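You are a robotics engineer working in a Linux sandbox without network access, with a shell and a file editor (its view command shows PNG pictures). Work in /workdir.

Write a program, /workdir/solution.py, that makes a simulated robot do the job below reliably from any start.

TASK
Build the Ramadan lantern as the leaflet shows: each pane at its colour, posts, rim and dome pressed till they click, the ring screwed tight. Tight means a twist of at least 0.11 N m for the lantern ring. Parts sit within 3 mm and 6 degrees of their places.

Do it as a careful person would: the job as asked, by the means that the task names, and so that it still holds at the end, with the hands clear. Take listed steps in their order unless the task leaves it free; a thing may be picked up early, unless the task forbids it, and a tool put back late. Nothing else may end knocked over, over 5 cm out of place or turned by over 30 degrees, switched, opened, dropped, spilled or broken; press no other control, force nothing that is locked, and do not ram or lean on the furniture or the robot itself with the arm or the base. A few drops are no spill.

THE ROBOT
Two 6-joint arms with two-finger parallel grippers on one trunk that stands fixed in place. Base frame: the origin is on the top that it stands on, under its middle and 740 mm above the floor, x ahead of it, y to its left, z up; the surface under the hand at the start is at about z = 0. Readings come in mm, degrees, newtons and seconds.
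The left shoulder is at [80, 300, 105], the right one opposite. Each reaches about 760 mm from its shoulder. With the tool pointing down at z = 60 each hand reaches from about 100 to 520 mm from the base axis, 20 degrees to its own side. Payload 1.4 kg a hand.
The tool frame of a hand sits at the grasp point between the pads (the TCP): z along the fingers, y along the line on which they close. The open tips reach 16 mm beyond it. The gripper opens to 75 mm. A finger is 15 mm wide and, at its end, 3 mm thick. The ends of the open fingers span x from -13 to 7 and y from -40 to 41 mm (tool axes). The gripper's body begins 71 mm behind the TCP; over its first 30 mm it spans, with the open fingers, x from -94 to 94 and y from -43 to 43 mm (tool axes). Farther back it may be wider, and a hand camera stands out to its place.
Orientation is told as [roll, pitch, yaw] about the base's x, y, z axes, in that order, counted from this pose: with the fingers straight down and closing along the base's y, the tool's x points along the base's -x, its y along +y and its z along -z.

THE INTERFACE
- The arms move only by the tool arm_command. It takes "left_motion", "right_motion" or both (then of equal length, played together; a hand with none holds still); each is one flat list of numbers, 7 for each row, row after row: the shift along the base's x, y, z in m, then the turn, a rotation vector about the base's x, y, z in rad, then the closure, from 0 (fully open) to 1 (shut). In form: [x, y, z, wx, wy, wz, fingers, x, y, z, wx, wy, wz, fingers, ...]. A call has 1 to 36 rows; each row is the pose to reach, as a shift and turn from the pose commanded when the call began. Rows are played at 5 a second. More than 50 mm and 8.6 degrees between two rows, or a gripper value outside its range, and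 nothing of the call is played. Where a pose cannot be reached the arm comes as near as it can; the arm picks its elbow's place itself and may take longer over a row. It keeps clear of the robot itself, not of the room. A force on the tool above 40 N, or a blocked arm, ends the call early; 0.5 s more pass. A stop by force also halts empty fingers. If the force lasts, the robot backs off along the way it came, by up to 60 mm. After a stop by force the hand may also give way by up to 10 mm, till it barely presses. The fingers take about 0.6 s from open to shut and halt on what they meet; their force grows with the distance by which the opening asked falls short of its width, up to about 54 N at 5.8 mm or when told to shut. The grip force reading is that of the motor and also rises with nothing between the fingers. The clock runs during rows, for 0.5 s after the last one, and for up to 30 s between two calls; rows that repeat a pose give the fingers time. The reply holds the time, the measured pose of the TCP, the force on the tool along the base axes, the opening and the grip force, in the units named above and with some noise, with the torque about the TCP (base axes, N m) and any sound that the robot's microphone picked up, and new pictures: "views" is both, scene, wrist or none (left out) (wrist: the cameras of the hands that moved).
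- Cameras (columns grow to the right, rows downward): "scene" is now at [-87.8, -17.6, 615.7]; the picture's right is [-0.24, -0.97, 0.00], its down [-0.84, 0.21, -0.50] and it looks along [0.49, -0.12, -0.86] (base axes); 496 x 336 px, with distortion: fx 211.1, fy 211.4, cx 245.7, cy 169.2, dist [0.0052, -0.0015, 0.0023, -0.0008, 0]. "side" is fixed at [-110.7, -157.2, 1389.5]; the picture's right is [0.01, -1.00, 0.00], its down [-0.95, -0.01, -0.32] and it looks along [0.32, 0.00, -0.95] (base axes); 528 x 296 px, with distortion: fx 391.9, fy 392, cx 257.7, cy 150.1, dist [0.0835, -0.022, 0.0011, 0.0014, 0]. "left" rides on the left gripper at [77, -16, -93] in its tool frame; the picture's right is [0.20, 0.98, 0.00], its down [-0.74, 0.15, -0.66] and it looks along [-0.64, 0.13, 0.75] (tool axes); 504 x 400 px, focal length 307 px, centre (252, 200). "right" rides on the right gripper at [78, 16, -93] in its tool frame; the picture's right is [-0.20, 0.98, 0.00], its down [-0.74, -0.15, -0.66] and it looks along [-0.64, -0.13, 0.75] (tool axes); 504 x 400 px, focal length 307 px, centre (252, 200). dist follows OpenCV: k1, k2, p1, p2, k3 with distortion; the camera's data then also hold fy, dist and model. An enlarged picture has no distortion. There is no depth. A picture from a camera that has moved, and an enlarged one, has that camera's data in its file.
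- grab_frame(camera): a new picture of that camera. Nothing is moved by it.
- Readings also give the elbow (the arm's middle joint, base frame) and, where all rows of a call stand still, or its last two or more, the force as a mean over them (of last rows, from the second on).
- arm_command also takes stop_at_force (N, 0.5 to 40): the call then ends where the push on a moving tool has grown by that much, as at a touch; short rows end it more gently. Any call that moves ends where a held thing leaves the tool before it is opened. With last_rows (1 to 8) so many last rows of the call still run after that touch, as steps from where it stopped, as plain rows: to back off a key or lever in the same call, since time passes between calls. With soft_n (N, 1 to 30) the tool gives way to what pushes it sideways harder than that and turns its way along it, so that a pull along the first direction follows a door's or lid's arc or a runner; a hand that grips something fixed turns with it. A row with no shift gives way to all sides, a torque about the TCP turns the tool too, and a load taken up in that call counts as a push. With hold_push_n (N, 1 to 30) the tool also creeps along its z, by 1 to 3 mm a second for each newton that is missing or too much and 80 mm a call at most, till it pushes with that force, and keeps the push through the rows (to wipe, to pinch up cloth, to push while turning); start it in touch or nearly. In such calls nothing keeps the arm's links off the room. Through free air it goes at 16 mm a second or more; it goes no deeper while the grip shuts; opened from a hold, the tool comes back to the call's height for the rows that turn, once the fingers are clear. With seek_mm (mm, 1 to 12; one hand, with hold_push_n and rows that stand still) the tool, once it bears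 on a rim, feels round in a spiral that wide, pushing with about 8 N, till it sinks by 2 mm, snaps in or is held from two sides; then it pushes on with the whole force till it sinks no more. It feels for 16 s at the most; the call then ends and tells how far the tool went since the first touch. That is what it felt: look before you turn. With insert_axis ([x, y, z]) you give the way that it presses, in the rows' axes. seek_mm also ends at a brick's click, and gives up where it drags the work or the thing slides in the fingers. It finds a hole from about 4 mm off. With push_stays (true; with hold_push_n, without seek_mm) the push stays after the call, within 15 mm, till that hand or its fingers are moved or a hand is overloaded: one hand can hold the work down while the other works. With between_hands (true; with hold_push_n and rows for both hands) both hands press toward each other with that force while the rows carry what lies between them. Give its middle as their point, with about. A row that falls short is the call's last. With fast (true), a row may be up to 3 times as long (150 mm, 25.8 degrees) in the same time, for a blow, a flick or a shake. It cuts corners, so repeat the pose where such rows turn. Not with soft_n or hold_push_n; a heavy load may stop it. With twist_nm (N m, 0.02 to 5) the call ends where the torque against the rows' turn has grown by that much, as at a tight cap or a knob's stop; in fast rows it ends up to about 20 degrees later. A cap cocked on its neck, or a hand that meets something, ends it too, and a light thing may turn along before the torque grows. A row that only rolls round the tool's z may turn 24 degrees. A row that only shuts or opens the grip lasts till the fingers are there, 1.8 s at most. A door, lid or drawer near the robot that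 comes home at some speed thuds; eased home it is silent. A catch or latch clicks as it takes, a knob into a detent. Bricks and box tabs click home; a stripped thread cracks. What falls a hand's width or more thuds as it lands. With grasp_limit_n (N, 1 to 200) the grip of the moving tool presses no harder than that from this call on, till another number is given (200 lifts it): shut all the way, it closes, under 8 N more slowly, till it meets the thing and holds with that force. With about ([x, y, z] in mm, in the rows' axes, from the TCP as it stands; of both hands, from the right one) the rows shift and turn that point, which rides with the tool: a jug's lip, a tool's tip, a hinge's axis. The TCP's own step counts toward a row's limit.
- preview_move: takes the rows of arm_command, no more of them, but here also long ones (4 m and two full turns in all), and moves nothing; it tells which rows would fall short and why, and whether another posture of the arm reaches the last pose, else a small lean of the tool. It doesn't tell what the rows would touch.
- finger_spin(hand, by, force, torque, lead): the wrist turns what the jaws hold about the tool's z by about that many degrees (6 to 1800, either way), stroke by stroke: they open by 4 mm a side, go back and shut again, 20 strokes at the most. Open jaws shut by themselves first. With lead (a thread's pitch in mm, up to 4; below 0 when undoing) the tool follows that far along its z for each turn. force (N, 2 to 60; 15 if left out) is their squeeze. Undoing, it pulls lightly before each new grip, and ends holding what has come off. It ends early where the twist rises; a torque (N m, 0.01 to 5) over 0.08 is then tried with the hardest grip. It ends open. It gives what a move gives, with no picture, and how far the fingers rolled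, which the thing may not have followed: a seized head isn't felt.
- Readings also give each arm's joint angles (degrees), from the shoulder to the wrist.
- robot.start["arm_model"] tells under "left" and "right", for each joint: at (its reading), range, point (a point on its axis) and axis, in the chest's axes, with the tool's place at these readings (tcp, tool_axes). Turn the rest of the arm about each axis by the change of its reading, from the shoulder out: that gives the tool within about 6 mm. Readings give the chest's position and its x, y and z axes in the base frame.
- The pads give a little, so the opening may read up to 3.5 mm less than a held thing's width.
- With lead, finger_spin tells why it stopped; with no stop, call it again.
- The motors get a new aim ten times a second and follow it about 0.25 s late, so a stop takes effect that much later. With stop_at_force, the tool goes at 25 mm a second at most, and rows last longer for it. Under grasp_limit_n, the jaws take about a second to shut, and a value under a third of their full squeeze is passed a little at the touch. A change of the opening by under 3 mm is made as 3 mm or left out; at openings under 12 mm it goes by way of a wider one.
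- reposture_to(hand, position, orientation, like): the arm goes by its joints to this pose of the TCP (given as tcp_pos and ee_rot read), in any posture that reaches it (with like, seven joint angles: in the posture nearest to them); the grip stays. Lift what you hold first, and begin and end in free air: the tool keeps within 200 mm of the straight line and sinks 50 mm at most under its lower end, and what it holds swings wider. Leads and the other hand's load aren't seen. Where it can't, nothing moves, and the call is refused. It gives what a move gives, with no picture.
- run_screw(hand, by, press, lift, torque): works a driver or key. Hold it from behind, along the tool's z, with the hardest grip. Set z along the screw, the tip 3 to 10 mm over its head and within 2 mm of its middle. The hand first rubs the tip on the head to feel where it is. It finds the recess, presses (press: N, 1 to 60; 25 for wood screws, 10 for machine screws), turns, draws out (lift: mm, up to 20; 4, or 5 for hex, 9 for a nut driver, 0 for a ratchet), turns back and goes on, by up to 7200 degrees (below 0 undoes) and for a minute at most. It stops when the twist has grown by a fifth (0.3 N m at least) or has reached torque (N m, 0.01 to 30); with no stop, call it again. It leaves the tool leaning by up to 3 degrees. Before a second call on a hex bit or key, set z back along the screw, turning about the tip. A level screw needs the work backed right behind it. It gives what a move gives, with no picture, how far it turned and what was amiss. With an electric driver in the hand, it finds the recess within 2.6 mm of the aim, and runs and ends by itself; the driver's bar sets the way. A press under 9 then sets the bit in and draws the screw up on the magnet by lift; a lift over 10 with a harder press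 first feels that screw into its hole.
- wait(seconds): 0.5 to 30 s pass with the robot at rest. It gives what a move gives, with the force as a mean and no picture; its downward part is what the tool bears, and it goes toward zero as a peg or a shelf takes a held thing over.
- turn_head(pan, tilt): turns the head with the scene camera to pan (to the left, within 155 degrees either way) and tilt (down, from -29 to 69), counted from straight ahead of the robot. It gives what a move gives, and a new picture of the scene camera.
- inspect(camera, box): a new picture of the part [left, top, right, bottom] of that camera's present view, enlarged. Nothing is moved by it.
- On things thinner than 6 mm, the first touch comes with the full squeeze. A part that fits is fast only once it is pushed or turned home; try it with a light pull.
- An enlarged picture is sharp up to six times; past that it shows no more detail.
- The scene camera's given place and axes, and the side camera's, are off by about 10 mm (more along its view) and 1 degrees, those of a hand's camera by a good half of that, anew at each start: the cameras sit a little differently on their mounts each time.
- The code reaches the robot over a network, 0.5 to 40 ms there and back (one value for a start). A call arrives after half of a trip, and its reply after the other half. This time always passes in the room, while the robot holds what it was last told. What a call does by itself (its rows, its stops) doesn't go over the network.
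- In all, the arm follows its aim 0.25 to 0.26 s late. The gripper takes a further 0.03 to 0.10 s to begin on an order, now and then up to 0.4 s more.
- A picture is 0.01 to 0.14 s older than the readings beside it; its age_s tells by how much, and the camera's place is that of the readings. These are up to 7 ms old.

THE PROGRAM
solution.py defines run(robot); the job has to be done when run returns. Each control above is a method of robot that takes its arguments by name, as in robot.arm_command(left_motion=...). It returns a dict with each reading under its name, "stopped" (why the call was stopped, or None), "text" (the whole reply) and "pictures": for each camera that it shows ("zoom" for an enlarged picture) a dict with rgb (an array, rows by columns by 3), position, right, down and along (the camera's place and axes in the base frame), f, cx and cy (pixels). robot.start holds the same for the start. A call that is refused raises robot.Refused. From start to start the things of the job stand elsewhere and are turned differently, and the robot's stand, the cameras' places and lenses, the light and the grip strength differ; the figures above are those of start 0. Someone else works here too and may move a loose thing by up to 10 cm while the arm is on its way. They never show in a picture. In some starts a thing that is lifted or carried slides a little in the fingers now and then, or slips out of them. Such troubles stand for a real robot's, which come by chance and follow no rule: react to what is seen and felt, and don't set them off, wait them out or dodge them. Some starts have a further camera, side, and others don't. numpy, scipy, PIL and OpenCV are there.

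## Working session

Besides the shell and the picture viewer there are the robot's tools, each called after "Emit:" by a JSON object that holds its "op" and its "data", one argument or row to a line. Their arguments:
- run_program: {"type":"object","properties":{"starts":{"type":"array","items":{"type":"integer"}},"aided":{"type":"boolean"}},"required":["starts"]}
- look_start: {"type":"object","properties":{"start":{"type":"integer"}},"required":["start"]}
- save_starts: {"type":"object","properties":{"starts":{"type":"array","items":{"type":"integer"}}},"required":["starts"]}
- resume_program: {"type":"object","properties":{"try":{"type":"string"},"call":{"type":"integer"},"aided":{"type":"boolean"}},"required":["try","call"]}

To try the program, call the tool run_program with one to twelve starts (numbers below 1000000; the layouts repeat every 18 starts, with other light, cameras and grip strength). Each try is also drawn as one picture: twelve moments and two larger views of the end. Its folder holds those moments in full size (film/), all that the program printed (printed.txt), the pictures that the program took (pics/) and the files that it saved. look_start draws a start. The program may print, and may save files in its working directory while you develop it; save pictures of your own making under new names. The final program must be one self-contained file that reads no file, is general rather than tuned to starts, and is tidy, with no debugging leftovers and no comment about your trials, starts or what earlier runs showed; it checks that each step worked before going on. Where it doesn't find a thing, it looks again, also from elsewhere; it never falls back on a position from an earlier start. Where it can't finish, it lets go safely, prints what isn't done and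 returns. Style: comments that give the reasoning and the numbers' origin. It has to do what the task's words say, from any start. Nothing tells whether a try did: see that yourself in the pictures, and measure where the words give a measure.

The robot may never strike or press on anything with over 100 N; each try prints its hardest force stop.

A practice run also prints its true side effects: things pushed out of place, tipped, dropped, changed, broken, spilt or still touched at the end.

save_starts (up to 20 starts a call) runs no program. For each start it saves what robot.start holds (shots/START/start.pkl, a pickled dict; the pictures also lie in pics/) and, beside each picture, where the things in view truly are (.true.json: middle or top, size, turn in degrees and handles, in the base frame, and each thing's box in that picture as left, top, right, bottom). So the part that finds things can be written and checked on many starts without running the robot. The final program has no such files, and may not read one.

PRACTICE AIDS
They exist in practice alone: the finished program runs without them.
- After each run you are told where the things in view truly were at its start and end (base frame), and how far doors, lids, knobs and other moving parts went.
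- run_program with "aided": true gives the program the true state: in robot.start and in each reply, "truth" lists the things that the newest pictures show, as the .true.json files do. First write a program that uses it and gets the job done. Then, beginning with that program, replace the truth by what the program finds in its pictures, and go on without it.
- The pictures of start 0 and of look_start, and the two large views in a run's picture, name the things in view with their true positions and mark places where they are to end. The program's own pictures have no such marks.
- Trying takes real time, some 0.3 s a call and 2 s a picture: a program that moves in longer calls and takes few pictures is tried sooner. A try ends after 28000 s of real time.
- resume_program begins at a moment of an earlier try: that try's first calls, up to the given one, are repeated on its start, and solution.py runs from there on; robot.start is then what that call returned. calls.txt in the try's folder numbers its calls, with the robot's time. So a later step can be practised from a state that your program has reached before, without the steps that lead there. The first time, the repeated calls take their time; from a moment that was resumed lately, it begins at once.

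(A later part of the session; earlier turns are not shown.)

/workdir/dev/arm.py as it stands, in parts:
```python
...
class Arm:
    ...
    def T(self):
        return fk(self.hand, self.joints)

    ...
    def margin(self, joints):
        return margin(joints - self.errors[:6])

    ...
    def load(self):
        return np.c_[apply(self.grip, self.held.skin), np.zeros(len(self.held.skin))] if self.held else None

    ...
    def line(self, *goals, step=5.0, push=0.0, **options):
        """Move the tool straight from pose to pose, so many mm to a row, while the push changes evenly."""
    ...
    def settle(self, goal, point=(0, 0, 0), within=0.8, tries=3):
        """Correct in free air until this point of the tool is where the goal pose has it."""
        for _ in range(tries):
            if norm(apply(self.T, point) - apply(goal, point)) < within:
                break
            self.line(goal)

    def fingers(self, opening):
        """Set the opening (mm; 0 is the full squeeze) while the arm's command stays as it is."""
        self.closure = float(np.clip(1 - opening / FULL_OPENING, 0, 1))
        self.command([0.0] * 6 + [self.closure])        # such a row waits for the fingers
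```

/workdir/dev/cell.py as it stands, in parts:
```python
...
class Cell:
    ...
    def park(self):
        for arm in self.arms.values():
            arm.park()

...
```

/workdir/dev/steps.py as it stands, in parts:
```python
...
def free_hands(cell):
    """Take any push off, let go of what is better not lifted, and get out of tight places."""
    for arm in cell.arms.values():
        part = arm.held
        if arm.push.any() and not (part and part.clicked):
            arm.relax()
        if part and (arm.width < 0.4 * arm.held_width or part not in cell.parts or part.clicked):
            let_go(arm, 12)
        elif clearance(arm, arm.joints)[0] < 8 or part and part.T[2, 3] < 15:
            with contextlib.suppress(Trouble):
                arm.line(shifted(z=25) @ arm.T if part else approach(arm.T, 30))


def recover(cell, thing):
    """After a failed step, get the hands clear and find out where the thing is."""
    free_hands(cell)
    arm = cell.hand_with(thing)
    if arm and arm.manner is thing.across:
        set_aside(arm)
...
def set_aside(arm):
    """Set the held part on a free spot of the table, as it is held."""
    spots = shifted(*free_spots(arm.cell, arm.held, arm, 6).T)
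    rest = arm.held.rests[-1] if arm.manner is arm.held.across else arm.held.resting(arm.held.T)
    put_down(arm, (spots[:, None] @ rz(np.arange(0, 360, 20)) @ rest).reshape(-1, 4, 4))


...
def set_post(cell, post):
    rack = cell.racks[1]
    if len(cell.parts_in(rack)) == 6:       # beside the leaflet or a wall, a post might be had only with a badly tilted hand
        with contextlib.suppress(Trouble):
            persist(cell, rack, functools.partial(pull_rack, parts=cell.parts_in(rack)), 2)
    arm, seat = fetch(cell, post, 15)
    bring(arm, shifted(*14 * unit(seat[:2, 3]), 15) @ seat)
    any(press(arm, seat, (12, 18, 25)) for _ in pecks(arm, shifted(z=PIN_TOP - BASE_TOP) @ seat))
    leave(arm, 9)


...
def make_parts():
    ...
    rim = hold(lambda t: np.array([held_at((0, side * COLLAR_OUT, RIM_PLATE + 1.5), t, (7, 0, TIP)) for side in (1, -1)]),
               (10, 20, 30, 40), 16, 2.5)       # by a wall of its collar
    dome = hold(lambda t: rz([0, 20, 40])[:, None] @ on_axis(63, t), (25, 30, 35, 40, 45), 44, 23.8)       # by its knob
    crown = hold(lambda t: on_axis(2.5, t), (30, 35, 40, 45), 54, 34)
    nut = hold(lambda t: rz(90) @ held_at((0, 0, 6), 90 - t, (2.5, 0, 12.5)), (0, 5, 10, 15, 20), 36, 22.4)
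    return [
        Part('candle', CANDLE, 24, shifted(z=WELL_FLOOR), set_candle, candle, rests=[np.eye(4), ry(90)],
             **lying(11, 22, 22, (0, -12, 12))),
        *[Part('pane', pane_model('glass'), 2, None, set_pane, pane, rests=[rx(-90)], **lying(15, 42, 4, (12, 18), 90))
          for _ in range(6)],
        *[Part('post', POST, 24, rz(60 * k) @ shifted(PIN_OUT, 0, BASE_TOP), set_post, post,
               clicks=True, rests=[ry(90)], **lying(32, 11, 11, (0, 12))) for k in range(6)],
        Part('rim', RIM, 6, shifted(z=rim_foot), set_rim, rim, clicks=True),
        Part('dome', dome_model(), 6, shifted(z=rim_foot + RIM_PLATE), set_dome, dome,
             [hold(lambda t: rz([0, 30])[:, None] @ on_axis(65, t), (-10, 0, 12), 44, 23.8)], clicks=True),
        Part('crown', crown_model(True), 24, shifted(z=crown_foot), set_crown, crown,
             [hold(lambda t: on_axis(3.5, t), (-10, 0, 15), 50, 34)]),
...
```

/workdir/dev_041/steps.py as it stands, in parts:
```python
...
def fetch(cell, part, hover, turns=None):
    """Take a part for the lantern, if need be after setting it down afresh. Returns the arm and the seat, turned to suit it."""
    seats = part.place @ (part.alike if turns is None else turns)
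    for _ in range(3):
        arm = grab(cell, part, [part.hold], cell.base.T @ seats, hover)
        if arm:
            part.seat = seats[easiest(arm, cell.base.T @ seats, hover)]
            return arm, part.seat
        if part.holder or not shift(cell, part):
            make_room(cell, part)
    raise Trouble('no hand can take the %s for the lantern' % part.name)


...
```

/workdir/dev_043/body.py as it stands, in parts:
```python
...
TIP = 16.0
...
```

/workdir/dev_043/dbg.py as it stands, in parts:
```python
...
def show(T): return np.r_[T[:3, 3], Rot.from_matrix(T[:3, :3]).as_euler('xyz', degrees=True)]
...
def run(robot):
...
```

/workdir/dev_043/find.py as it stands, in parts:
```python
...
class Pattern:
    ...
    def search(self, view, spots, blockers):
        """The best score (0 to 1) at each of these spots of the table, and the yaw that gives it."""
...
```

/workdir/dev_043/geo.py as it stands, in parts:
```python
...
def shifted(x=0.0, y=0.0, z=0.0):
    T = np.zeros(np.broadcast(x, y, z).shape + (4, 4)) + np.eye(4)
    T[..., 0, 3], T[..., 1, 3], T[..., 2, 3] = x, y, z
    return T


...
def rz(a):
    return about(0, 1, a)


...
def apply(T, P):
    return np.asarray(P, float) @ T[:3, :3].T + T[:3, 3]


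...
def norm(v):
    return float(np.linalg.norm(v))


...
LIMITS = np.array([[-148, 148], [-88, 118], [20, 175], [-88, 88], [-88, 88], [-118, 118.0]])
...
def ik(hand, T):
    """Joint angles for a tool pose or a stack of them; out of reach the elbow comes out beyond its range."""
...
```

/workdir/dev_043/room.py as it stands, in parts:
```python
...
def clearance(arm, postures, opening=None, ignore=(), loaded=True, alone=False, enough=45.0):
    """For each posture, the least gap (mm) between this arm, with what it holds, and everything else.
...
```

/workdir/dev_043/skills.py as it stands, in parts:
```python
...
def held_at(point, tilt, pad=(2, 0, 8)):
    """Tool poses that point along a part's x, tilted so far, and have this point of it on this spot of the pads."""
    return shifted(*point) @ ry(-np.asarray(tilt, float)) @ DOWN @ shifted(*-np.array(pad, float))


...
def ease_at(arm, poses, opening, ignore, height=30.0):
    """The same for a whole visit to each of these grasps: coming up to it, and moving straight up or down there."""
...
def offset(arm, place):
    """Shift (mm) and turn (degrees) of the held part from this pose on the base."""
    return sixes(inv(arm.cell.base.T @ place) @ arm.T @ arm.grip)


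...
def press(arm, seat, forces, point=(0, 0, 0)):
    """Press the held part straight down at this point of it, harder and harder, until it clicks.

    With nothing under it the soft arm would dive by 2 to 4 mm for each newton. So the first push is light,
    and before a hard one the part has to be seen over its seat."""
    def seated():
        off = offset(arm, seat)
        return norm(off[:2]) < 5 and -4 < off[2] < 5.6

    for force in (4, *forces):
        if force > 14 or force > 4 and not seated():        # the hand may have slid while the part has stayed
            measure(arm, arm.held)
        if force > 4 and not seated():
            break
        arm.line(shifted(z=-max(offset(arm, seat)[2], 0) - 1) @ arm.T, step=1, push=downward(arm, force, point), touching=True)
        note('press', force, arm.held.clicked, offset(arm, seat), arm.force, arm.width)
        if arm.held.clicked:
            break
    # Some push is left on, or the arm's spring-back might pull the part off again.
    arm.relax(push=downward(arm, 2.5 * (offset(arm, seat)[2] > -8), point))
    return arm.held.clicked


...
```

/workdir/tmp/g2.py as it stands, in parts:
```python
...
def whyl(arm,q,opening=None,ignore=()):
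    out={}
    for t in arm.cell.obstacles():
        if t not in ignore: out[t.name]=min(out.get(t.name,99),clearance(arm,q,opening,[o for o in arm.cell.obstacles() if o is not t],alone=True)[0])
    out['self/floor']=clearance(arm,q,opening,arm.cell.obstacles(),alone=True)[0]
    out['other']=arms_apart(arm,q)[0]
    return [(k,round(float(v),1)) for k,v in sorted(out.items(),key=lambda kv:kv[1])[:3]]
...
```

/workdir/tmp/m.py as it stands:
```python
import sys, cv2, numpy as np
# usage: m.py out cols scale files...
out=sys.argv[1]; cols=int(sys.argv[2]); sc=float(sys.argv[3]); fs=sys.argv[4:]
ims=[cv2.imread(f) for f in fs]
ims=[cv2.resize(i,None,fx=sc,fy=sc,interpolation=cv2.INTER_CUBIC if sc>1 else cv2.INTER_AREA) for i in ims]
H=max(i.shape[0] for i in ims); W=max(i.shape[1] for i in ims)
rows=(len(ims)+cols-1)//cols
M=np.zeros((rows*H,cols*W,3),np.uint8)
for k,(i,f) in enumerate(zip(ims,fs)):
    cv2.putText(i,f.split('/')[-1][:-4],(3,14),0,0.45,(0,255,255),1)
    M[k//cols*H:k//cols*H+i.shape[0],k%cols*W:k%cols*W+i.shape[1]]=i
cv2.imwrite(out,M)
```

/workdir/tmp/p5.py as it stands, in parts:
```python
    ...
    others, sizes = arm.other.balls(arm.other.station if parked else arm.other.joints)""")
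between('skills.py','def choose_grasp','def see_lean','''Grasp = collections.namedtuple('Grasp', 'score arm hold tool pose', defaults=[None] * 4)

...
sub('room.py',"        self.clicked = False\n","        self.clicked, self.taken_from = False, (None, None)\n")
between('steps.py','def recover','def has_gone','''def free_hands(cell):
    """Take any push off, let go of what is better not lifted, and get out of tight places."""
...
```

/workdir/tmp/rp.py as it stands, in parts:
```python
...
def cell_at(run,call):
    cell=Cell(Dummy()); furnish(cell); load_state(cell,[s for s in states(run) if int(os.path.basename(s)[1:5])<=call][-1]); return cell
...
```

```bash
cd /workdir && awk '/===== set_part post/{n++} n>=5 && n<=7' runs/043_start1021/log.txt | grep  "press\|peck\|rub\|TROUBLE\|=====\|grasp post\|LEFT\|TEXT\|closed" | cut -c1-150
```

```text
c538 ===== set_part post 0 826.20 
c543 grasp post left [-4.4 0 107.6 180 30 180.] [-33.9 16.9 90.2 45.2 10.7 19.6] 
c552 closed 2.70 60.20 
c570 peck [0 0.] 6.76 [-3.4 2.5 -6.7 0.2 0.7 0.1] [0.3 0.1 1.] 
c571 press 4 False [-3.7 2.6 -0.5 0 0.9 0.2] [-1.3 0.4 5.6] 2.70 
c572 press 12 False [-1.9 2.9 0.2 -0.3 0.8 0.3] [-0.6 0.9 13.7] 2.70 
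c590 peck [0 0.] 0.03 [2.4 0.4 -0 0 -0.2 0.] [-0.4 -0.6 4.2] 
c591 rub 1.60 -0.15 [3.1 0.8 0.1 -0.3 -0.8 0.3] [-0.6 2.3 -0.8] 
c592 rub 3.20 -0.09 [4.1 1 0.1 0.2 -1 0.3] [-1.1 1 -1.2] 
c606 peck [2.5 0.] 4.15 [-2.8 1.6 -4.3 0 0.2 0.1] [0.2 0.4 0.8] 
c607 press 4 False [-4 3 0.1 0.3 0.6 0.2] [0 0.5 6.3] 3.00 
c625 peck [-1.2 2.2] 6.46 [-6.7 0.6 -6.1 0.4 1 0.2] [-0.2 0.6 1.1] 
c626 press 4 False [-7.4 1.2 -0.1 0.5 1.2 -0.] [0.9 0.6 6.4] 3.00 
c640 peck [-1.3 -2.2] 4.69 [-1.1 2.9 -4.5 -0 0.6 -0.3] [-0.4 -0.6 -0.1] 
c641 press 4 False [-3.2 3.6 -0.3 -0 1 -0.3] [-0.1 -0.4 7.3] 3.00 
c642 press 12 False [-1.7 3.8 0.5 -0.1 0.6 -0.5] [-0.2 -1.1 14.6] 3.00 
c645 press 18 False [-2.3 4 -1.4 -0.9 0.4 -0.5] [0.5 -0.7 19.4] 3.00 
c649 TROUBLE post the post finds no way into its place pecks:1819 < <genexpr>:2191 < set_post:2191 < set_part:2478 < guarded:2597 
c649 ===== set_part post 1 942.40 
c664 peck [0 0.] 4.86 [-2 0.6 -5.3 0 0.1 -0.] [0.1 -0.6 0.3] 
c665 press 4 False [-3.4 1.1 0.5 -0.1 0 0.1] [0.3 -0.6 5.7] 3.00 
c666 press 12 False [-1.5 1.06 1.3 -0.03 -0.36 -0.06] [0.9 -0.1 12.1] 3.00 
c680 peck [0 0.] 2.69 [1.1 1.1 -3 0.3 -0.4 -0.1] [1.1 0 0.4] 
c681 press 4 False [0.27 1.29 0.32 0.17 -0.39 -0.3] [0.9 -1.1 4.8] 3.00 
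c682 press 12 False [1.61 0.98 1.11 -0.01 -0.74 -0.46] [0.2 -2 11.1] 3.00 
c685 press 18 False [0.7 2.9 -0.1 0 -0.8 -0.3] [0.2 -0.4 16.5] 3.00 
c688 press 25 False [-0.4 4 -4.2 -0.1 -0.7 -0.1] [2 -1.9 19.7] 3.00 
c690 rub 1.60 5.86 [-2.6 1.8 -6.2 0.4 0.2 -0.] [0.4 1.4 -1.7] 
c691 press 4 False [-3.8 1.4 -1.9 0.6 0.2 -0.4] [1 -0.5 6.2] 3.00 
c692 press 12 False [-2.4 1.1 -1.3 0.7 -0.2 -0.5] [0.2 0.1 13.5] 3.00 
c695 press 18 False [-2.5 1.6 -1.5 1.6 0.2 -0.7] [-0.3 -0.5 17.4] 3.00 
c698 press 25 False [-3 2.7 -2.6 1.7 0.3 -0.7] [0.6 -0.4 23.5] 3.00 
c706 peck [2.5 0.] 5.20 [-4 0.7 -5 0.2 0.6 -0.2] [0.7 0.8 0.5] 
c707 press 4 False [-5.6 -1.1 -0.2 0.2 1 -0.6] [1.3 -0.3 6.3] 3.00 
c725 peck [-1.2 2.2] 7.46 [-3.1 1.4 -7.1 0.5 0.5 0.3] [-0.7 0.8 0.3] 
c726 press 4 False [-1.75 0.83 -1.16 0.23 0.38 0.18] [0.7 -0.2 7.1] 3.00 
c727 press 12 False [2.2 1 -0.6 -0.1 -0.3 0.3] [1 -0.3 12.9] 3.00 
c730 press 18 False [2.8 2.5 -3.8 -0.3 -0.1 0.8] [0.3 -1 17.9] 3.00 
c733 press 25 False [5.3 2.3 -4.2 -0.8 -0.5 1.2] [2.1 -1.1 21.9] 3.00 
c745 peck [-1.3 -2.2] 2.39 [3.4 2.4 -2.4 -0 -0 0.2] [-0.1 -1.3 0.3] 
c746 press 4 False [-6.1 8.4 -7.9 0.8 2 0.5] [0.5 0.5 0.] 3.00 
c750 TROUBLE post the post finds no way into its place pecks:1819 < <genexpr>:2191 < set_post:2191 < set_part:2478 < guarded:2597 
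c750 ===== set_part post 2 1045.80 
c768 peck [0 0.] -0.22 [2 -0.7 0.3 -0.1 -0.5 0.] [-0.6 0.5 3.4] 
c769 rub 1.60 -0.22 [4 -0.8 0.1 -0.2 -0.9 0.1] [-0.1 1.4 -0.2] 
c770 rub 3.20 5.16 [-0.9 -0.7 -5.2 -0.2 0.2 -0.2] [-0.2 1.7 -1.4] 
c771 press 4 False [-0.9 -0.44 0.04 -0.04 0.11 -0.26] [0.5 -0.2 6.8] 3.00 
c772 press 12 False [0.5 0.36 1.56 0.17 -0.13 -0.29] [0.9 -0.1 13.5] 3.00 
c790 peck [0 0.] 0.74 [3.8 -0.2 -1.3 0 -0.9 -0.] [0.5 -0.7 1.4] 
c791 rub 1.60 3.01 [3.5 -0.2 -2.7 0.1 -0.7 0.] [0.3 0.9 -1.2] 
c792   TEXT ['heard: snap'] 
c792 press 4 True [1.72 1.18 1.26 0.78 -0.97 0.19] [-1.3 3.1 8.8] 3.00 
c797 LEFT post [-1.61 -1.88 0.16 -1.09 1.04 0.48] 0.91 71 
```

```bash
cd /workdir && awk '/===== set_part post/{n++} n>=5 && n<=5' runs/043_start1021/log.txt | sed -n 6,62p | cut -c1-150
```

```text
c543 see scene ring [302.5 -464.9 14.3 -101.9 0.1 75.7] [0.86 -1.16 0.87 0.11 -0.08 0.12] 0.60 162 #250@543
c543 grasp post left [-4.4 0 107.6 180 30 180.] [-33.9 16.9 90.2 45.2 10.7 19.6] 
c545 see left post [425.6 76.3 0.3 0.3 1 -11.6] [1.4 -0.3 -3.2 0.4 0.6 0.] 1.00 118 #251@545
c547 see left post [425.2 75.9 0.3 0.4 1.4 -11.6] [-0.35 -0.4 0.09 0.03 0.43 -0.] 0.99 121 #252@547
c551 at grasp [1.44 0.8 0.57 -0.14 0.22 0.1] 
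c552 closed 2.70 60.20 
c553 lifted 2.70 
c554 watch 0 118 [0.45 0.05 -0.89] 1.17 0.67 
c555 lantern [0.45 -0.14 -0.73] [-0.09 -0.09 0.24] 0.88 56 1.77 
c556   far scene [-0.5 -0.23 -0.67] 0.86 150 
c556 held 0 [-2.2 -1.5 1.1] [-0.73 -0.09 0.45] 0.92 103 rel [28.1 -63.9 53.7 0.7 -0.6 -150.3] 
c556    #253@555
c556    #254@556
c558 lantern [-0.61 0.7 -0.78] [0.06 0.03 0.37] 0.86 63 1.36 
c559   far scene [-0.6 -0.16 -0.72] 0.85 167 
c559 held 0 [0.03 -0.01 -0.37] [0.19 0.02 -0.11] 0.88 59 rel [34.9 -48.8 41.2 0.6 0.7 -150.2] 
c559    #255@558
c559    #256@559
c561 hover 6.68 [-3.1 2.5 -2.2 0.3 0.8 0.2] 
c562 lantern [-0.4 0.55 -0.7] [-0.01 0.01 0.29] 0.87 68 1.13 
c563   far scene [-0.55 -0.18 -0.68] 0.86 162 
c563 held 0 [-0.16 -0.01 -0.38] [0.07 0.08 -0.04] 0.92 55 rel [32.8 -49.5 39 0.3 0.9 -149.7] 
c563    #257@562
c563    #258@563
c565 hover 5.11 [-2.6 1.3 -0.5 0.2 0.5 0.1] 
c566 lantern [-0.61 0.93 -0.49] [0.09 0.07 0.39] 0.88 69 1.35 
c567   far scene [-0.54 -0.18 -0.71] 0.87 161 
c567 held 0 [0.22 -0.02 -0.17] [0.02 0.45 -0.01] 0.98 60 rel [32.6 -48.9 40.2 0.4 1 -150.] 
c567    #259@566
c567    #260@567
c569 hover 4.49 [-3.6 1.6 -0.6 0.5 0.3 -0.] 
c570 peck [0 0.] 6.76 [-3.4 2.5 -6.7 0.2 0.7 0.1] [0.3 0.1 1.] 
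c571 press 4 False [-3.7 2.6 -0.5 0 0.9 0.2] [-1.3 0.4 5.6] 2.70 
c572 press 12 False [-1.9 2.9 0.2 -0.3 0.8 0.3] [-0.6 0.9 13.7] 2.70 
c573 lantern [-2.4 0.7 0.7] [-0.07 0.04 0.] 0.89 71 1.03 
c574   far scene [-0.55 -0.17 -0.71] 0.87 162 
c574 held 0 [0.04 -0.03 -0.06] [0.09 -0.08 -0.05] 0.84 48 rel [33.7 -50 29.5 -0.6 0.8 -149.4] 
c574    #261@573
c574    #262@574
c578 lantern [-0.39 0.93 -0.81] [0.03 -0.03 0.24] 0.86 67 1.43 
c579   far scene [-0.57 -0.14 -0.63] 0.87 165 
c579 held 0 [0.13 0.01 -0.4] [0.03 0.29 -0.02] 0.98 59 rel [32.5 -49.1 39.5 0.2 1.2 -150.2] 
c579    #263@578
c579    #264@579
c581 hover 4.54 [-3.4 1.9 -1.1 0.1 0.6 0.1] 
c582 lantern [-0.04 1.13 -0.79] [0.01 0.01 0.22] 0.88 68 1.48 
c583   far scene [-0.56 -0.17 -0.69] 0.86 161 
c583 held 0 [0.09 -0 -0.1] [-0.06 0.04 0.04] 0.97 58 rel [32.4 -49.1 40 0.3 0.8 -149.9] 
c583    #265@582
c583    #266@583
c585 hover 4.36 [-3.2 1.9 -0.5 0.4 0.6 -0.] 
c586 lantern [-0.42 0.83 -0.61] [0.02 -0.01 0.26] 0.88 66 1.44 
c587   far scene [-0.56 -0.18 -0.7] 0.86 162 
c587 held 0 [-0.04 -0 -0.08] [-0.09 -0.37 0.06] 0.97 60 rel [32.1 -49.4 40.5 0.5 0.2 -150.1] 
c587    #267@586
c587    #268@587
c589 hover 3.92 [-2.2 1.5 -0.8 0.3 0.3 0.2] 
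```

```bash
cd /workdir/runs/043_start1021 && python3 ../../tmp/m.py /workdir/tmp/a.jpg 3 0.9 v257.jpg v258.jpg v261.jpg v262.jpg v267.jpg v268.jpg; awk '$1>=553 && $1<=572' joints.txt | cut -d' ' -f1-7; cd /workdir; cat > tmp/c2.py <<'E'
exec(open('/workdir/tmp/rp.py').read())
for f in sorted(glob.glob('/workdir/runs/043_start1021/m0[5-7]*.pkl'))[::3]:
    st=pickle.load(open(f,'rb')); a=st['arms']['left']
    if 540<st['calls']<800: print(st['calls'],a['q'].round(1),a['sag'].round(1),a['free_sag'].round(1),a['side'].round(0))
print(LIMITS)
E
python3 tmp/c2.py
```

```text
553 -34.0 18.6 81.8 52.8 10.9 19.4
554 -59.3 -10.2 107.7 53.4 10.9 19.0
557 -61.9 -10.4 110.5 52.5 12.0 22.0
560 -61.6 -10.2 110.7 52.1 11.7 22.5
561 -61.6 -9.9 110.6 52.0 11.6 22.3
564 -62.1 -10.1 110.7 51.9 11.9 22.0
565 -61.9 -10.1 110.6 51.9 11.9 22.2
568 -61.9 -10.7 111.0 51.7 11.9 22.2
569 -62.3 -10.6 111.2 51.5 12.4 22.5
570 -61.4 -10.6 113.1 49.6 11.7 22.3
571 -61.4 -10.5 113.4 49.6 11.5 22.2
572 -60.9 -10.4 113.4 49.6 11.0 22.0
561 [-61.6 -10.2 110.4  51.8  10.5  23.7] [-0.5  2.3 -2.5  1.9  1.1 -1.4] [-0.7  2.3 -2.4  2.7  1.6 -1.1] [ 1.  1. -0. -1. -1. -1.]
577 [-62.1 -10.2 110.5  51.5  10.7  23.2] [-0.6  2.4 -2.7  1.9  1.2 -1.1] [-0.7  2.3 -2.4  2.7  1.6 -1.1] [-1.  1. -1. -1.  1. -1.]
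594 [-61.4 -10.9 111.   49.9  10.7  23.4] [-0.8  2.2 -2.4  2.9  0.8 -1.4] [-0.7  2.3 -2.4  2.7  1.6 -1.1] [ 1. -1.  1.  1. -1.  1.]
607 [-62.1 -11.1 113.6  48.9  11.2  23.5] [-0.5  2.5 -2.6  2.1  1.3 -1.5] [-0.7  2.3 -2.4  2.7  1.6 -1.1] [-0.  1.  1. -1.  1.  1.]
620 [-62.5 -10.3 110.4  51.   11.   24. ] [-0.7  2.3 -2.5  1.9  0.8 -0.9] [-0.7  2.3 -2.4  2.7  1.6 -1.1] [-1. -0. -1. -1. -1.  1.]
635 [-61.6 -10.3 110.7  50.4  10.5  23.1] [-0.4  2.1 -2.3  1.9  0.9 -1.6] [-0.7  2.3 -2.4  2.7  1.6 -1.1] [-1.  1. -1. -1.  1. -0.]
656 [-59.5 -10.8 109.5  52.6   9.3  20.4] [-0.4  2.1 -1.9  1.3  1.5 -1.4] [-0.4  2.1 -1.9  1.3  1.5 -1.4] [-1. -1.  1. -1.  1. -1.]
671 [-62.2 -11.2 111.7  49.6  10.9  23.3] [-0.5  2.4 -2.7  1.4  0.9 -1.2] [-0.4  2.1 -1.9  1.3  1.5 -1.4] [-1.  1. -1.  1.  1. -1.]
685 [-61.7 -13.  116.3  46.   10.6  22.7] [-0.5  2.  -2.4  0.5  0.7 -1.3] [-0.4  2.1 -1.9  1.3  1.5 -1.4] [ 1. -1.  1. -1. -1. -1.]
701 [-62.  -12.7 113.7  47.4  11.1  23.3] [-0.2  2.2 -2.7  1.2  0.7 -1.2] [-0.4  2.1 -1.9  1.3  1.5 -1.4] [ 1. -1. -1.  1. -1. -1.]
716 [-62.2 -12.4 113.2  47.9  10.9  23.9] [-0.6  2.4 -2.7  0.5  0.8 -1.1] [-0.4  2.1 -1.9  1.3  1.5 -1.4] [-1.  1. -1. -1. -1.  1.]
730 [-60.8 -12.6 117.   44.4  10.   23.6] [-0.4  2.1 -2.2  0.5  0.7 -1.1] [-0.4  2.1 -1.9  1.3  1.5 -1.4] [ 1.  1.  1. -1. -1. -1.]
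746 [-60.  -13.2 117.9  44.5   9.4  22.7] [-0.3  2.3 -2.6  1.8  1.2 -1.3] [-0.4  2.1 -1.9  1.3  1.5 -1.4] [ 1. -0.  1. -1. -0. -1.]
763 [-60.  -24.3 128.6  28.8   4.2   7.4] [-0.9  2.  -2.4  1.   2.1 -1.4] [-1.   1.7 -1.6  0.7  2.1 -1.7] [ 0.  1. -1. -1.  1.  1.]
781 [-60.3 -29.1 134.4  22.5   5.7   7.2] [-1.1  2.1 -1.9  1.1  2.2 -1.5] [-1.   1.7 -1.6  0.7  2.1 -1.7] [ 1.  1. -0.  1.  1. -1.]
[[-148.  148.]
 [ -88.  118.]
 [  20.  175.]
 [ -88.   88.]
 [ -88.   88.]
 [-118.  118.]]
```

View /workdir/tmp/a.jpg

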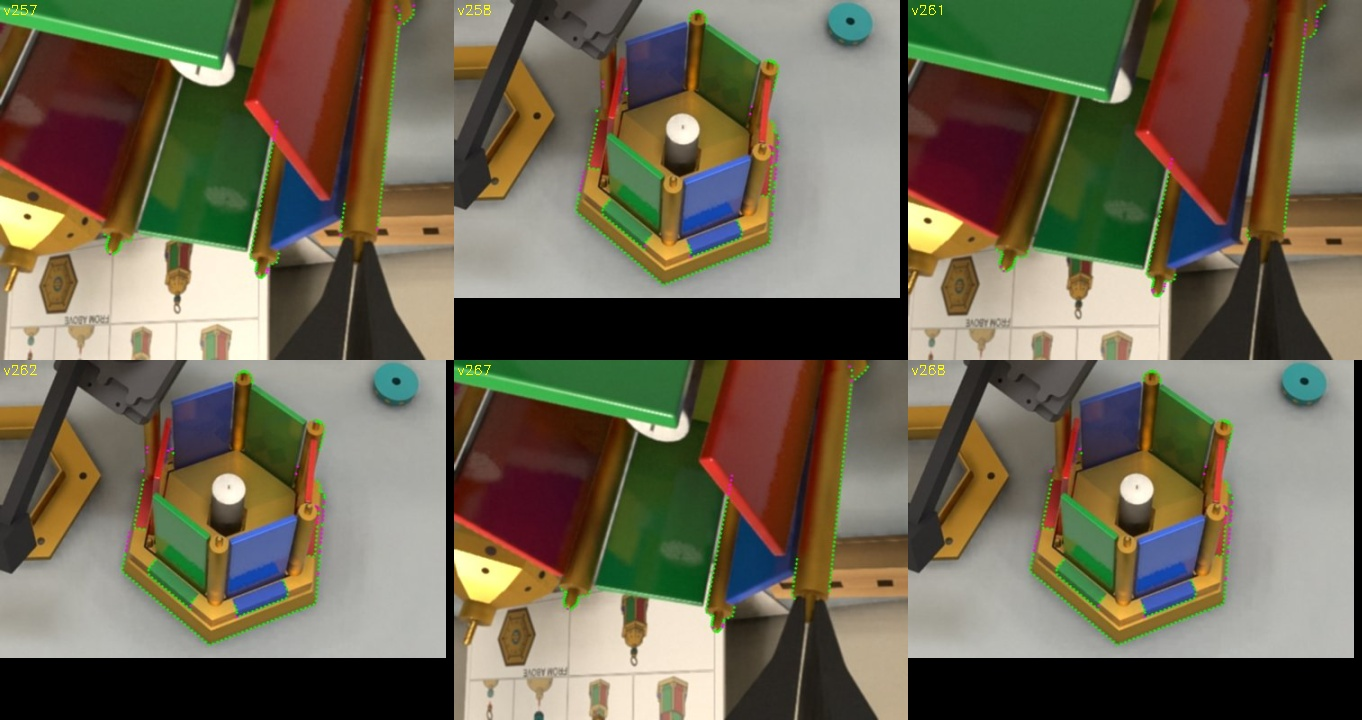

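```bash
cd /workdir && cat > tmp/p3.py <<'E'
import glob,re,numpy as np,collections,sys
res=collections.defaultdict(list)
for f in sorted(glob.glob('runs/%s_*/log.txt'%(sys.argv[1] if sys.argv[1:] else '04[1-3]'))):
    part=None; last=None
    for l in open(f):
        w=l.split()
        if '=====' in l and w[2]=='set_part': part='pane' if 'pane' in l else w[3]
        if len(w)>2 and w[1]=='hover': last=np.array(re.search(r'\[(.*?)\]',l)[1].split(),float)
        if len(w)>2 and (w[1]=='peck' or w[1]=='on') and last is not None:
            res[part].append((np.hypot(*last[:2]),f[5:-8],w[0])); last=None
for p,v in res.items():
    a=np.array([x[0] for x in v]); print(p,len(a),np.percentile(a,[50,80,90,95,99]).round(1), collections.Counter(x[1][-4:] for x in v if x[0]>2.2).most_common(8))
E
python3 tmp/p3.py
```

```text
candle 30 [0.6 1.2 1.8 2.  2.5] [('1020', 1)]
pane 210 [0.9 1.7 2.1 2.7 4.2] [('rt67', 3), ('rt56', 2), ('rt86', 2), ('rt64', 1), ('rt65', 1), ('rt68', 1), ('rt77', 1), ('rt79', 1)]
post 244 [1.  1.8 2.6 3.2 6.3] [('rt65', 7), ('1021', 6), ('rt67', 3), ('rt68', 3), ('1009', 3), ('rt80', 2), ('rt83', 2), ('rt56', 1)]
rim 33 [0.7 1.2 1.8 2.  2.1] []
dome 27 [0.8 1.4 2.1 2.6 2.8] [('rt76', 1), ('1009', 1), ('1011', 1)]
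crown 27 [0.8 1.2 2.2 2.2 2.3] [('rt56', 1), ('rt83', 1)]
ring 45 [0.7 1.6 2.6 4.3 9.4] [('rt66', 2), ('1020', 2), ('rt88', 1), ('1023', 1)]
```

```bash
cd /workdir && cat > tmp/c2.py <<'E'
exec(open('/workdir/tmp/rp.py').read())
for f in sorted(glob.glob('/workdir/runs/04[1-3]_*/log.txt')):
    part=None; last=None; run=f.split('/')[-2]
    ms=sorted(glob.glob(f'/workdir/runs/{run}/m[01]*.pkl'))
    for l in open(f):
        w=l.split()
        if '=====' in l and w[2]=='set_part': part='pane' if 'pane' in l else w[3]
        if len(w)>2 and w[1]=='hover' and part=='post':
            off=np.array(re.search(r'\[(.*?)\]',l)[1].split(),float); c=int(w[0][1:])
            if np.hypot(*off[:2])>2.5:
                m=[x for x in ms if int(os.path.basename(x)[1:5])==c]
                if m and run[-4:]!='1021':
                    st=pickle.load(open(m[0],'rb')); a=st['arms'][os.path.basename(m[0]).split('_')[1]]
                    print(run,c,w[2],off[:3],'dsag',(a['sag']-a['free_sag']).round(1),'free',a['free_sag'].round(1))
E
python3 tmp/c2.py | head -40
```

```text
041_start64 642 3.80 [-2.9  0.7 -3.6] dsag [ 0.1 -0.1 -0.2 -0.6  0.1 -0.1] free [-0.1 -0.5 -0.1  0.   0.  -0.1]
041_start64 707 6.99 [-6.3  0.5 -1.2] dsag [ 0.1  0.1 -0.2 -0.8  0.8 -0.2] free [-0.1 -0.5 -0.1  0.   0.  -0.1]
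041_start64 811 7.21 [3.5 0.2 0.1] dsag [-0.2  0.  -0.2  0.8 -0.1  0.8] free [ 0.2 -0.6 -0.9 -1.1 -0.9 -0.3]
041_start65 655 14.51 [ 5.1  0.1 15.8] dsag [ 0.1 -0.8  0.8 -0.8 -0.  -0.4] free [ -1.1   7.  -10.5   9.3   1.8   0.1]
041_start65 659 16.20 [ 3.7  0.8 15.3] dsag [ 0.3 -0.7  0.8 -0.8 -0.2 -0.1] free [ -1.1   7.  -10.5   9.3   1.8   0.1]
041_start65 672 15.80 [ 5.8 -0.2 16.8] dsag [-0.1 -0.3  0.8 -0.8  0.1  0. ] free [ -1.1   7.  -10.5   9.3   1.8   0.1]
041_start65 676 18.06 [ 7.7  1.2 17.5] dsag [-0.1 -0.7  0.8 -0.8 -0.1 -0.1] free [ -1.1   7.  -10.5   9.3   1.8   0.1]
041_start65 689 16.96 [ 6.5  1.2 18.3] dsag [ 0.1 -0.4  0.8 -0.8 -0.5 -0.2] free [ -1.1   7.  -10.5   9.3   1.8   0.1]
041_start65 693 19.43 [ 5.5  0.2 17.1] dsag [ 0.1 -0.1  0.8 -0.8 -0.5 -0.4] free [ -1.1   7.  -10.5   9.3   1.8   0.1]
041_start65 706 17.16 [ 7.5  0.1 14.9] dsag [ 0.1 -0.7  0.8 -0.8 -0.3 -0.2] free [ -1.1   7.  -10.5   9.3   1.8   0.1]
041_start65 710 16.49 [ 7.8  0.1 17.2] dsag [ 0.2 -0.8  0.8 -0.8 -0.3 -0.3] free [ -1.1   7.  -10.5   9.3   1.8   0.1]
041_start65 723 17.50 [ 4.9 -0.1 16.4] dsag [ 0.3 -0.6  0.8 -0.8 -0.4 -0. ] free [ -1.1   7.  -10.5   9.3   1.8   0.1]
041_start65 727 17.31 [ 5.8  0.6 17.7] dsag [-0.1 -0.5  0.8 -0.8 -0.2 -0.1] free [ -1.1   7.  -10.5   9.3   1.8   0.1]
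041_start65 756 11.78 [ 2.8 -0.1  2.2] dsag [ 0.2 -0.   0.8  0.3  0.1 -0. ] free [-1.   6.2 -7.5  6.3  1.2 -0.2]
041_start66 509 4.12 [-2.    1.55 -1.54] dsag [-0.2 -0.3 -0.3  0.2 -0.1  0. ] free [ 0.1  0.6  0.4  1.3 -0.3  1.5]
041_start67 649 4.08 [-2.7  1.7 -1.2] dsag [-0.   0.  -0.1 -0.8 -0.5  0.1] free [ 0.1 -0.1 -0.3  0.2  0.3  0.1]
041_start67 727 4.81 [-0.5  3.  -2.2] dsag [-0.3  0.  -0.8 -0.8 -0.   0.4] free [ 0.1 -0.  -0.1 -0.5 -0.   0.1]
041_start67 732 3.96 [-1.6  2.8 -0.3] dsag [-0.1  0.  -0.4 -0.8 -0.4  0.5] free [ 0.1 -0.  -0.1 -0.5 -0.   0.1]
041_start68 422 7.77 [-2.  -1.9 -1.8] dsag [ 0.2  0.   0.1  0.2 -0.1 -0.1] free [-0.3 -0.3 -0.  -0.  -0.   0.1]
041_start68 541 4.01 [-2.9  0.7 -3.5] dsag [ 0.1 -0.5 -0.1 -0.1 -0.2  0.1] free [ 0.2 -0.1  0.2 -0.5  0.   0. ]
042_start76 603 4.81 [ 2.3 -2.2  1.1] dsag [-0.3  0.1 -0.   0.8 -0.1  0. ] free [ 0.1 -0.1 -0.1 -0.5 -0.   0.2]
042_start79 462 6.25 [ 3.  -0.6  0.2] dsag [-0.3  0.3 -0.2  0.4  0.8  0.7] free [ 0.3 -0.4  0.1 -0.1 -0.5 -0.7]
042_start79 466 4.59 [ 1.6 -2.6 -0.5] dsag [-0.5  0.2 -0.2  0.4  0.8  0.8] free [ 0.3 -0.4  0.1 -0.1 -0.5 -0.7]
042_start80 483 6.45 [-3.3 -0.1 -1.5] dsag [ 0.   0.3 -0.8 -0.6  0.8 -0.4] free [-0.  -0.8  0.5 -0.1  0.2  0.3]
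042_start80 488 3.31 [3.5 0.8 2.5] dsag [-0.   0.8 -0.6  0.2 -0.1 -0.2] free [-0.  -0.8  0.5 -0.1  0.2  0.3]
042_start83 504 11.32 [-1.4  4.9 -1.4] dsag [ 0.2 -0.6 -0.8  0.2  0.6 -0.3] free [-0.2 -0.1  0.7 -0.5  0.1  0.2]
042_start83 661 10.84 [-2.3  1.7 -3.4] dsag [ 0.  -0.8 -0.1 -0.4 -0.8  0.4] free [-0.1  0.3  0.1 -0.3 -0.1  0.2]
042_start86 633 8.81 [-3.1  0.8 -1.9] dsag [ 0.1 -0.4 -0.5 -0.8 -0.5  0.1] free [ 0.  -0.3  0.   0.   0.1 -0. ]
042_start86 638 7.18 [-2.6  0.9 -0.2] dsag [-0.3  0.1 -0.4 -0.3 -0.1  0.4] free [ 0.  -0.3  0.   0.   0.1 -0. ]
043_start1019 479 10.83 [-1.  -5.7 -6.1] dsag [ 0.3 -0.8  0.7  0.8  0.8 -0.7] free [ 0.6 -0.4  1.5 -0.7 -2.8  0.6]
043_start1019 484 8.56 [-0.2  2.6 -2.3] dsag [ 0.3 -0.8  0.4  0.7  0.4 -0.2] free [ 0.6 -0.4  1.5 -0.7 -2.8  0.6]
```

```bash
cd /workdir && python3 - <<'E'
import sys; sys.path.insert(0,'tmp'); from sub import sub
sub('arm.py','''        for _ in range(tries):
            if norm(apply(self.T, point) - apply(goal, point)) < within:
                break
            self.line(goal)
''','''        for k in range(tries):
            if norm(apply(self.T, point) - apply(goal, point)) < within:
                break
            self.line(goal, leeway=0.8 + 0.5 * k)       # it may have to push a loose pane aside
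''')
sub('skills.py','''    With nothing under it the soft arm would dive by 2 to 4 mm for each newton. So the first push is light,
    and before a hard one the part has to be seen over its seat."""
    def seated():
        off = offset(arm, seat)
        return norm(off[:2]) < 5 and -4 < off[2] < 5.6
''','''    With nothing under it the soft arm would dive by 2 to 4 mm for each newton, and a post that stands on the tip
    of its pin would shoot out of the fingers. So the first push is light, and before a hard one the part has to be
    seen close over its seat."""
    def seated():
        off = offset(arm, seat)
        return norm(off[:2]) < 5 and -4 < off[2] < (3.2 if force > 14 else 5.6)
''')
sub('steps.py','(12, 18, 25)','(12, 18)')
E
cat > tmp/c3.py <<'E'
exec(open('/workdir/tmp/g2.py').read())
cell=cell_at('043_start1014',717)
p=[t for t in cell.parts if t.name=='post' and t.holder is None][0]
print(show(p.T), apply(p.T,(0,0,90)))
for h in (32,50,65,80):
  for arm in cell.arms.values():
    leans=np.arange(-36,37,12); depths=11/2-0.8-5.8*np.abs(np.sin(np.radians(leans)))
    P=((p.T@p.alike)[:,None,None]@(shifted(depths)@held_at((0,0,h),90+leans,(1.2,0,TIP))@rz([0,180])[:,None]))
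    s=ease_at(arm,P,25,[p]); q=ik(arm.hand,P.reshape(-1,4,4)); m=arm.margin(q)
    print(h,arm.hand,s.max().round(1),'margin',m.max().round(1),end=' ')
    if (m>2).any():
        c=clearance(arm,q[m>2],25,[p],loaded=False,alone=True); k=np.argmax(c); print(c[k].round(1),q[m>2][k].round(),whyl(arm,q[m>2][k],25,[p]),end='')
    print()
E
python3 tmp/c3.py
```

```text
[ 21.87  38.6    7.32 -18.85  89.82  70.22] [ 23.33 128.59   7.59]
32 left -inf margin 40.5 -4.1 [-80.  11. 124.  52. -29. -13.] [('mast', -3.3), ('post', -2.2), ('blue pane', -1.7)]
32 right -inf margin 56.9 -3.7 [ 81.  16. 118.  23.  31.  -5.] [('other', -68.2), ('pane rack', -0.1), ('mast', 2.7)]
50 left -inf margin 38.3 -2.0 [-115.  -17.  145.   35.   23.   18.] [('wall', -2.0), ('mast', 0.7), ('pane rack', 2.1)]
50 right -inf margin 59.4 -3.5 [ 81.  11. 129.   3.  29. -12.] [('other', -65.1), ('mast', -3.4), ('pane rack', 0.0)]
65 left -inf margin 38.3 -1.3 [-87. -14. 142.  41. -15.  -1.] [('mast', -1.3), ('pane rack', 2.4), ('base', 5.3)]
65 right -inf margin 59.4 -3.6 [ 82.  22. 109.  25.  30.  -6.] [('other', -84.1), ('mast', -1.9), ('pane rack', -0.0)]
80 left -inf margin 38.1 -4.1 [-125.   -1.  135.   52.   31.   33.] [('pane rack', -0.6), ('mast', 2.3), ('base', 2.3)]
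80 right -inf margin 59.3 -3.5 [ 82.  25. 105.  26.  30.  -6.] [('other', -92.0), ('mast', -1.7), ('pane rack', 0.0)]
```

```bash
cd /workdir && python3 - <<'E'
import sys; sys.path.insert(0,'tmp'); from sub import sub
sub('steps.py','''    with contextlib.suppress(Trouble):
        free_hands(cell)
    for arm in cell.arms.values():
        with contextlib.suppress(Trouble):
            if arm.held:
                set_aside(arm)
        with contextlib.suppress(Trouble):
            arm.park()
''','''    for _ in range(3):
        for arm in cell.arms.values():
            with contextlib.suppress(Trouble, ValueError):
                free_hands(cell)
                if arm.held:
                    set_aside(arm)
                arm.park()
''')
E
cat dev/main.py dev/head.py; grep -h "TROUBLE" runs/043*/log.txt | cut -d' ' -f3- | cut -c1-170 | sort | uniq -c | sort -rn | head -40
```

```text
def run(robot):
    cell = Cell(robot)
    furnish(cell)
    try:
        build(cell)
        print('The lantern is built.')
    except Exception as trouble:
        missing = [part.name for part in cell.parts if part.holder is not cell.base]
        print('Giving up: %s. Not done: %s.' % (trouble, ', '.join(missing + ['tightening the ring'])))
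    finally:
        clear_hands(cell)
"""Builds the Ramadan lantern in the leaflet's order: candle, panes, posts, rim, dome, crown and ring.

The arms are soft and their readings are off by millimetres, so nothing is placed by the readings alone:
  - The robot first measures its own errors, by looking at things on the table with all three cameras.
  - Each part is found by fitting its outline to pictures, and seen once more just before it is taken.
  - Over the lantern, the held part and the lantern are fitted in the same pictures. The part is rubbed into its
    opening and pressed till the microphone hears its click; then it is let go and seen to sit in its place.
  - A step that fails is begun again, once the part has been found anew.
"""
      5 base the left hand cannot be calibrated calibrate_arm:1222 < calibrate:1233 < survey_room:2451 < guarded:2597 
      4 ring the lantern is not where it was measure:1728 < measure:2591 < see_held:1770 < bring:1780 < set_ring:2265 < set_part:2478 < guarded:2597 
      4 post no hand can take the post make_room:2094 < fetch:2156 < set_post:2189 < set_part:2478 < guarded:2597 
      2 ring the ring is nowhere to be seen locate:1415 < recover:1924 
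      2 ring the ring is not seen in its place confirm:1877 < leave:1882 < set_ring:2290 < set_part:2478 < guarded:2597 
      2 post the post finds no way into its place pecks:1819 < <genexpr>:2191 < set_post:2191 < set_part:2478 < guarded:2597 
      1 ring the ring is nowhere to be seen locate:1415 < check_table:1943 < set_part:2477 < guarded:2597 
      1 ring the ring is not where it was grab:1607 < fetch:2150 < set_ring:2260 < set_part:2478 < guarded:2597 
      1 ring the left arm cannot follow a straight line there line:1024 < let_go:1661 < leave:1882 < set_ring:2290 < set_part:2478 < guarded:2597 
      1 ring the lantern is not where it was measure:1728 < measure:2591 < set_ring:2284 < set_part:2478 < guarded:2597 
      1 rim the rim has not clicked confirm:1877 < set_rim:2231 < set_part:2478 < guarded:2597 
      1 post the left arm fell short: stopped in row 8 (left hand): the held thing left the tool; the commanded pose is now the measured one follow:983 < line:1025 < press:1841 <
      1 post the left arm fell short: stopped in row 7 (left hand): the force on the tool passed its limit at 40 N (the readings are from after the stop); the commanded pose is n
      1 green pane the green pane is not seen in its place confirm:1877 < leave:1882 < set_pane:2181 < set_part:2478 < guarded:2597 
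      1 dome the right arm fell short: stopped in row 7 (right hand): the held thing left the tool; the commanded pose is now the measured one follow:983 < travel:1006 < bring:17
```

```bash
cd /workdir && for f in runs/04[23]*/log.txt; do grep -H "TEXT" $f | grep -v "heard\|snap" | cut -c6-260; done | head -30
```

```text
042_start76/log.txt:c997   TEXT ['stopped in row 22 (right hand): the torque grew by the amount asked; the commanded pose is now the measured one'] 
042_start77/log.txt:c992   TEXT ['stopped in row 8 (right hand): the torque grew by the amount asked; the commanded pose is now the measured one'] 
042_start79/log.txt:c1049   TEXT ['stopped in row 21 (right hand): the torque grew by the amount asked; the commanded pose is now the measured one'] 
042_start80/log.txt:c934   TEXT ['stopped in row 24 (right hand): the torque grew by the amount asked; the commanded pose is now the measured one'] 
042_start80/log.txt:c946   TEXT ['stopped in row 3 (right hand): the torque grew by the amount asked; the commanded pose is now the measured one'] 
042_start82/log.txt:c907   TEXT ['stopped in row 8 (left hand): the torque grew by the amount asked; the commanded pose is now the measured one'] 
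042_start82/log.txt:c951   TEXT ['stopped in row 13 (left hand): the torque grew by the amount asked; the commanded pose is now the measured one'] 
042_start83/log.txt:c977   TEXT ['stopped in row 24 (right hand): the torque grew by the amount asked; the commanded pose is now the measured one'] 
042_start83/log.txt:c987   TEXT ['stopped in row 2 (right hand): the torque grew by the amount asked; the commanded pose is now the measured one'] 
042_start85/log.txt:c560   TEXT ['stopped in row 6 (right hand): the held thing left the tool; the commanded pose is now the measured one'] 
042_start85/log.txt:c1148   TEXT ['stopped in row 17 (left hand): the torque grew by the amount asked; the commanded pose is now the measured one'] 
042_start86/log.txt:c1076   TEXT ['stopped in row 5 (right hand): the torque grew by the amount asked; the commanded pose is now the measured one'] 
042_start87/log.txt:c818   TEXT ['stopped in row 7 (right hand): the held thing left the tool; the commanded pose is now the measured one'] 
042_start87/log.txt:c845   TEXT ['stopped in row 13 (right hand): the held thing left the tool; the commanded pose is now the measured one'] 
042_start87/log.txt:c1039   TEXT ['stopped in row 12 (right hand): the torque grew by the amount asked; the commanded pose is now the measured one'] 
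042_start88/log.txt:c977   TEXT ['stopped in row 3 (right hand): the torque grew by the amount asked; the commanded pose is now the measured one'] 
042_start89/log.txt:c1021   TEXT ['stopped in row 3 (right hand): the torque grew by the amount asked; the commanded pose is now the measured one'] 
043_start1008/log.txt:c680   TEXT ['stopped in row 7 (right hand): the held thing left the tool; the commanded pose is now the measured one'] 
043_start1008/log.txt:c944   TEXT ['stopped in row 24 (right hand): the torque grew by the amount asked; the commanded pose is now the measured one'] 
043_start1008/log.txt:c954   TEXT ['stopped in row 2 (right hand): the torque grew by the amount asked; the commanded pose is now the measured one'] 
043_start1009/log.txt:c972   TEXT ['stopped in row 23 (right hand): the torque grew by the amount asked; the commanded pose is now the measured one'] 
043_start1009/log.txt:c986   TEXT ['stopped in row 2 (right hand): the torque grew by the amount asked; the commanded pose is now the measured one'] 
043_start1010/log.txt:c159   TEXT ["right hand out of reach, approached as far as the arm can: row 21 (row 21: the arm would meet the robot's body; short by 4.0 mm and 0.0 degrees)"] 
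043_start1011/log.txt:c894   TEXT ['stopped in row 22 (left hand): the torque grew by the amount asked; the commanded pose is now the measured one'] 
043_start1014/log.txt:c35   TEXT ['the right forearm leant on something, up to 52 N', 'stopped in row 15 (right hand): the arm was blocked (forearm on something outside); the commanded pose is now the measured one'] 
043_start1014/log.txt:c36   TEXT ['the right forearm leant on something, up to 13 N'] 
043_start1014/log.txt:c689   TEXT ['stopped in row 8 (left hand): the held thing left the tool; the commanded pose is now the measured one'] 
043_start1017/log.txt:c709   TEXT ['the left forearm leant on something, up to 40 N'] 
043_start1017/log.txt:c713   TEXT ['the left forearm leant on something, up to 40 N'] 
043_start1017/log.txt:c977   TEXT ['stopped in row 23 (right hand): the torque grew by the amount asked; the commanded pose is now the measured one'] 
```

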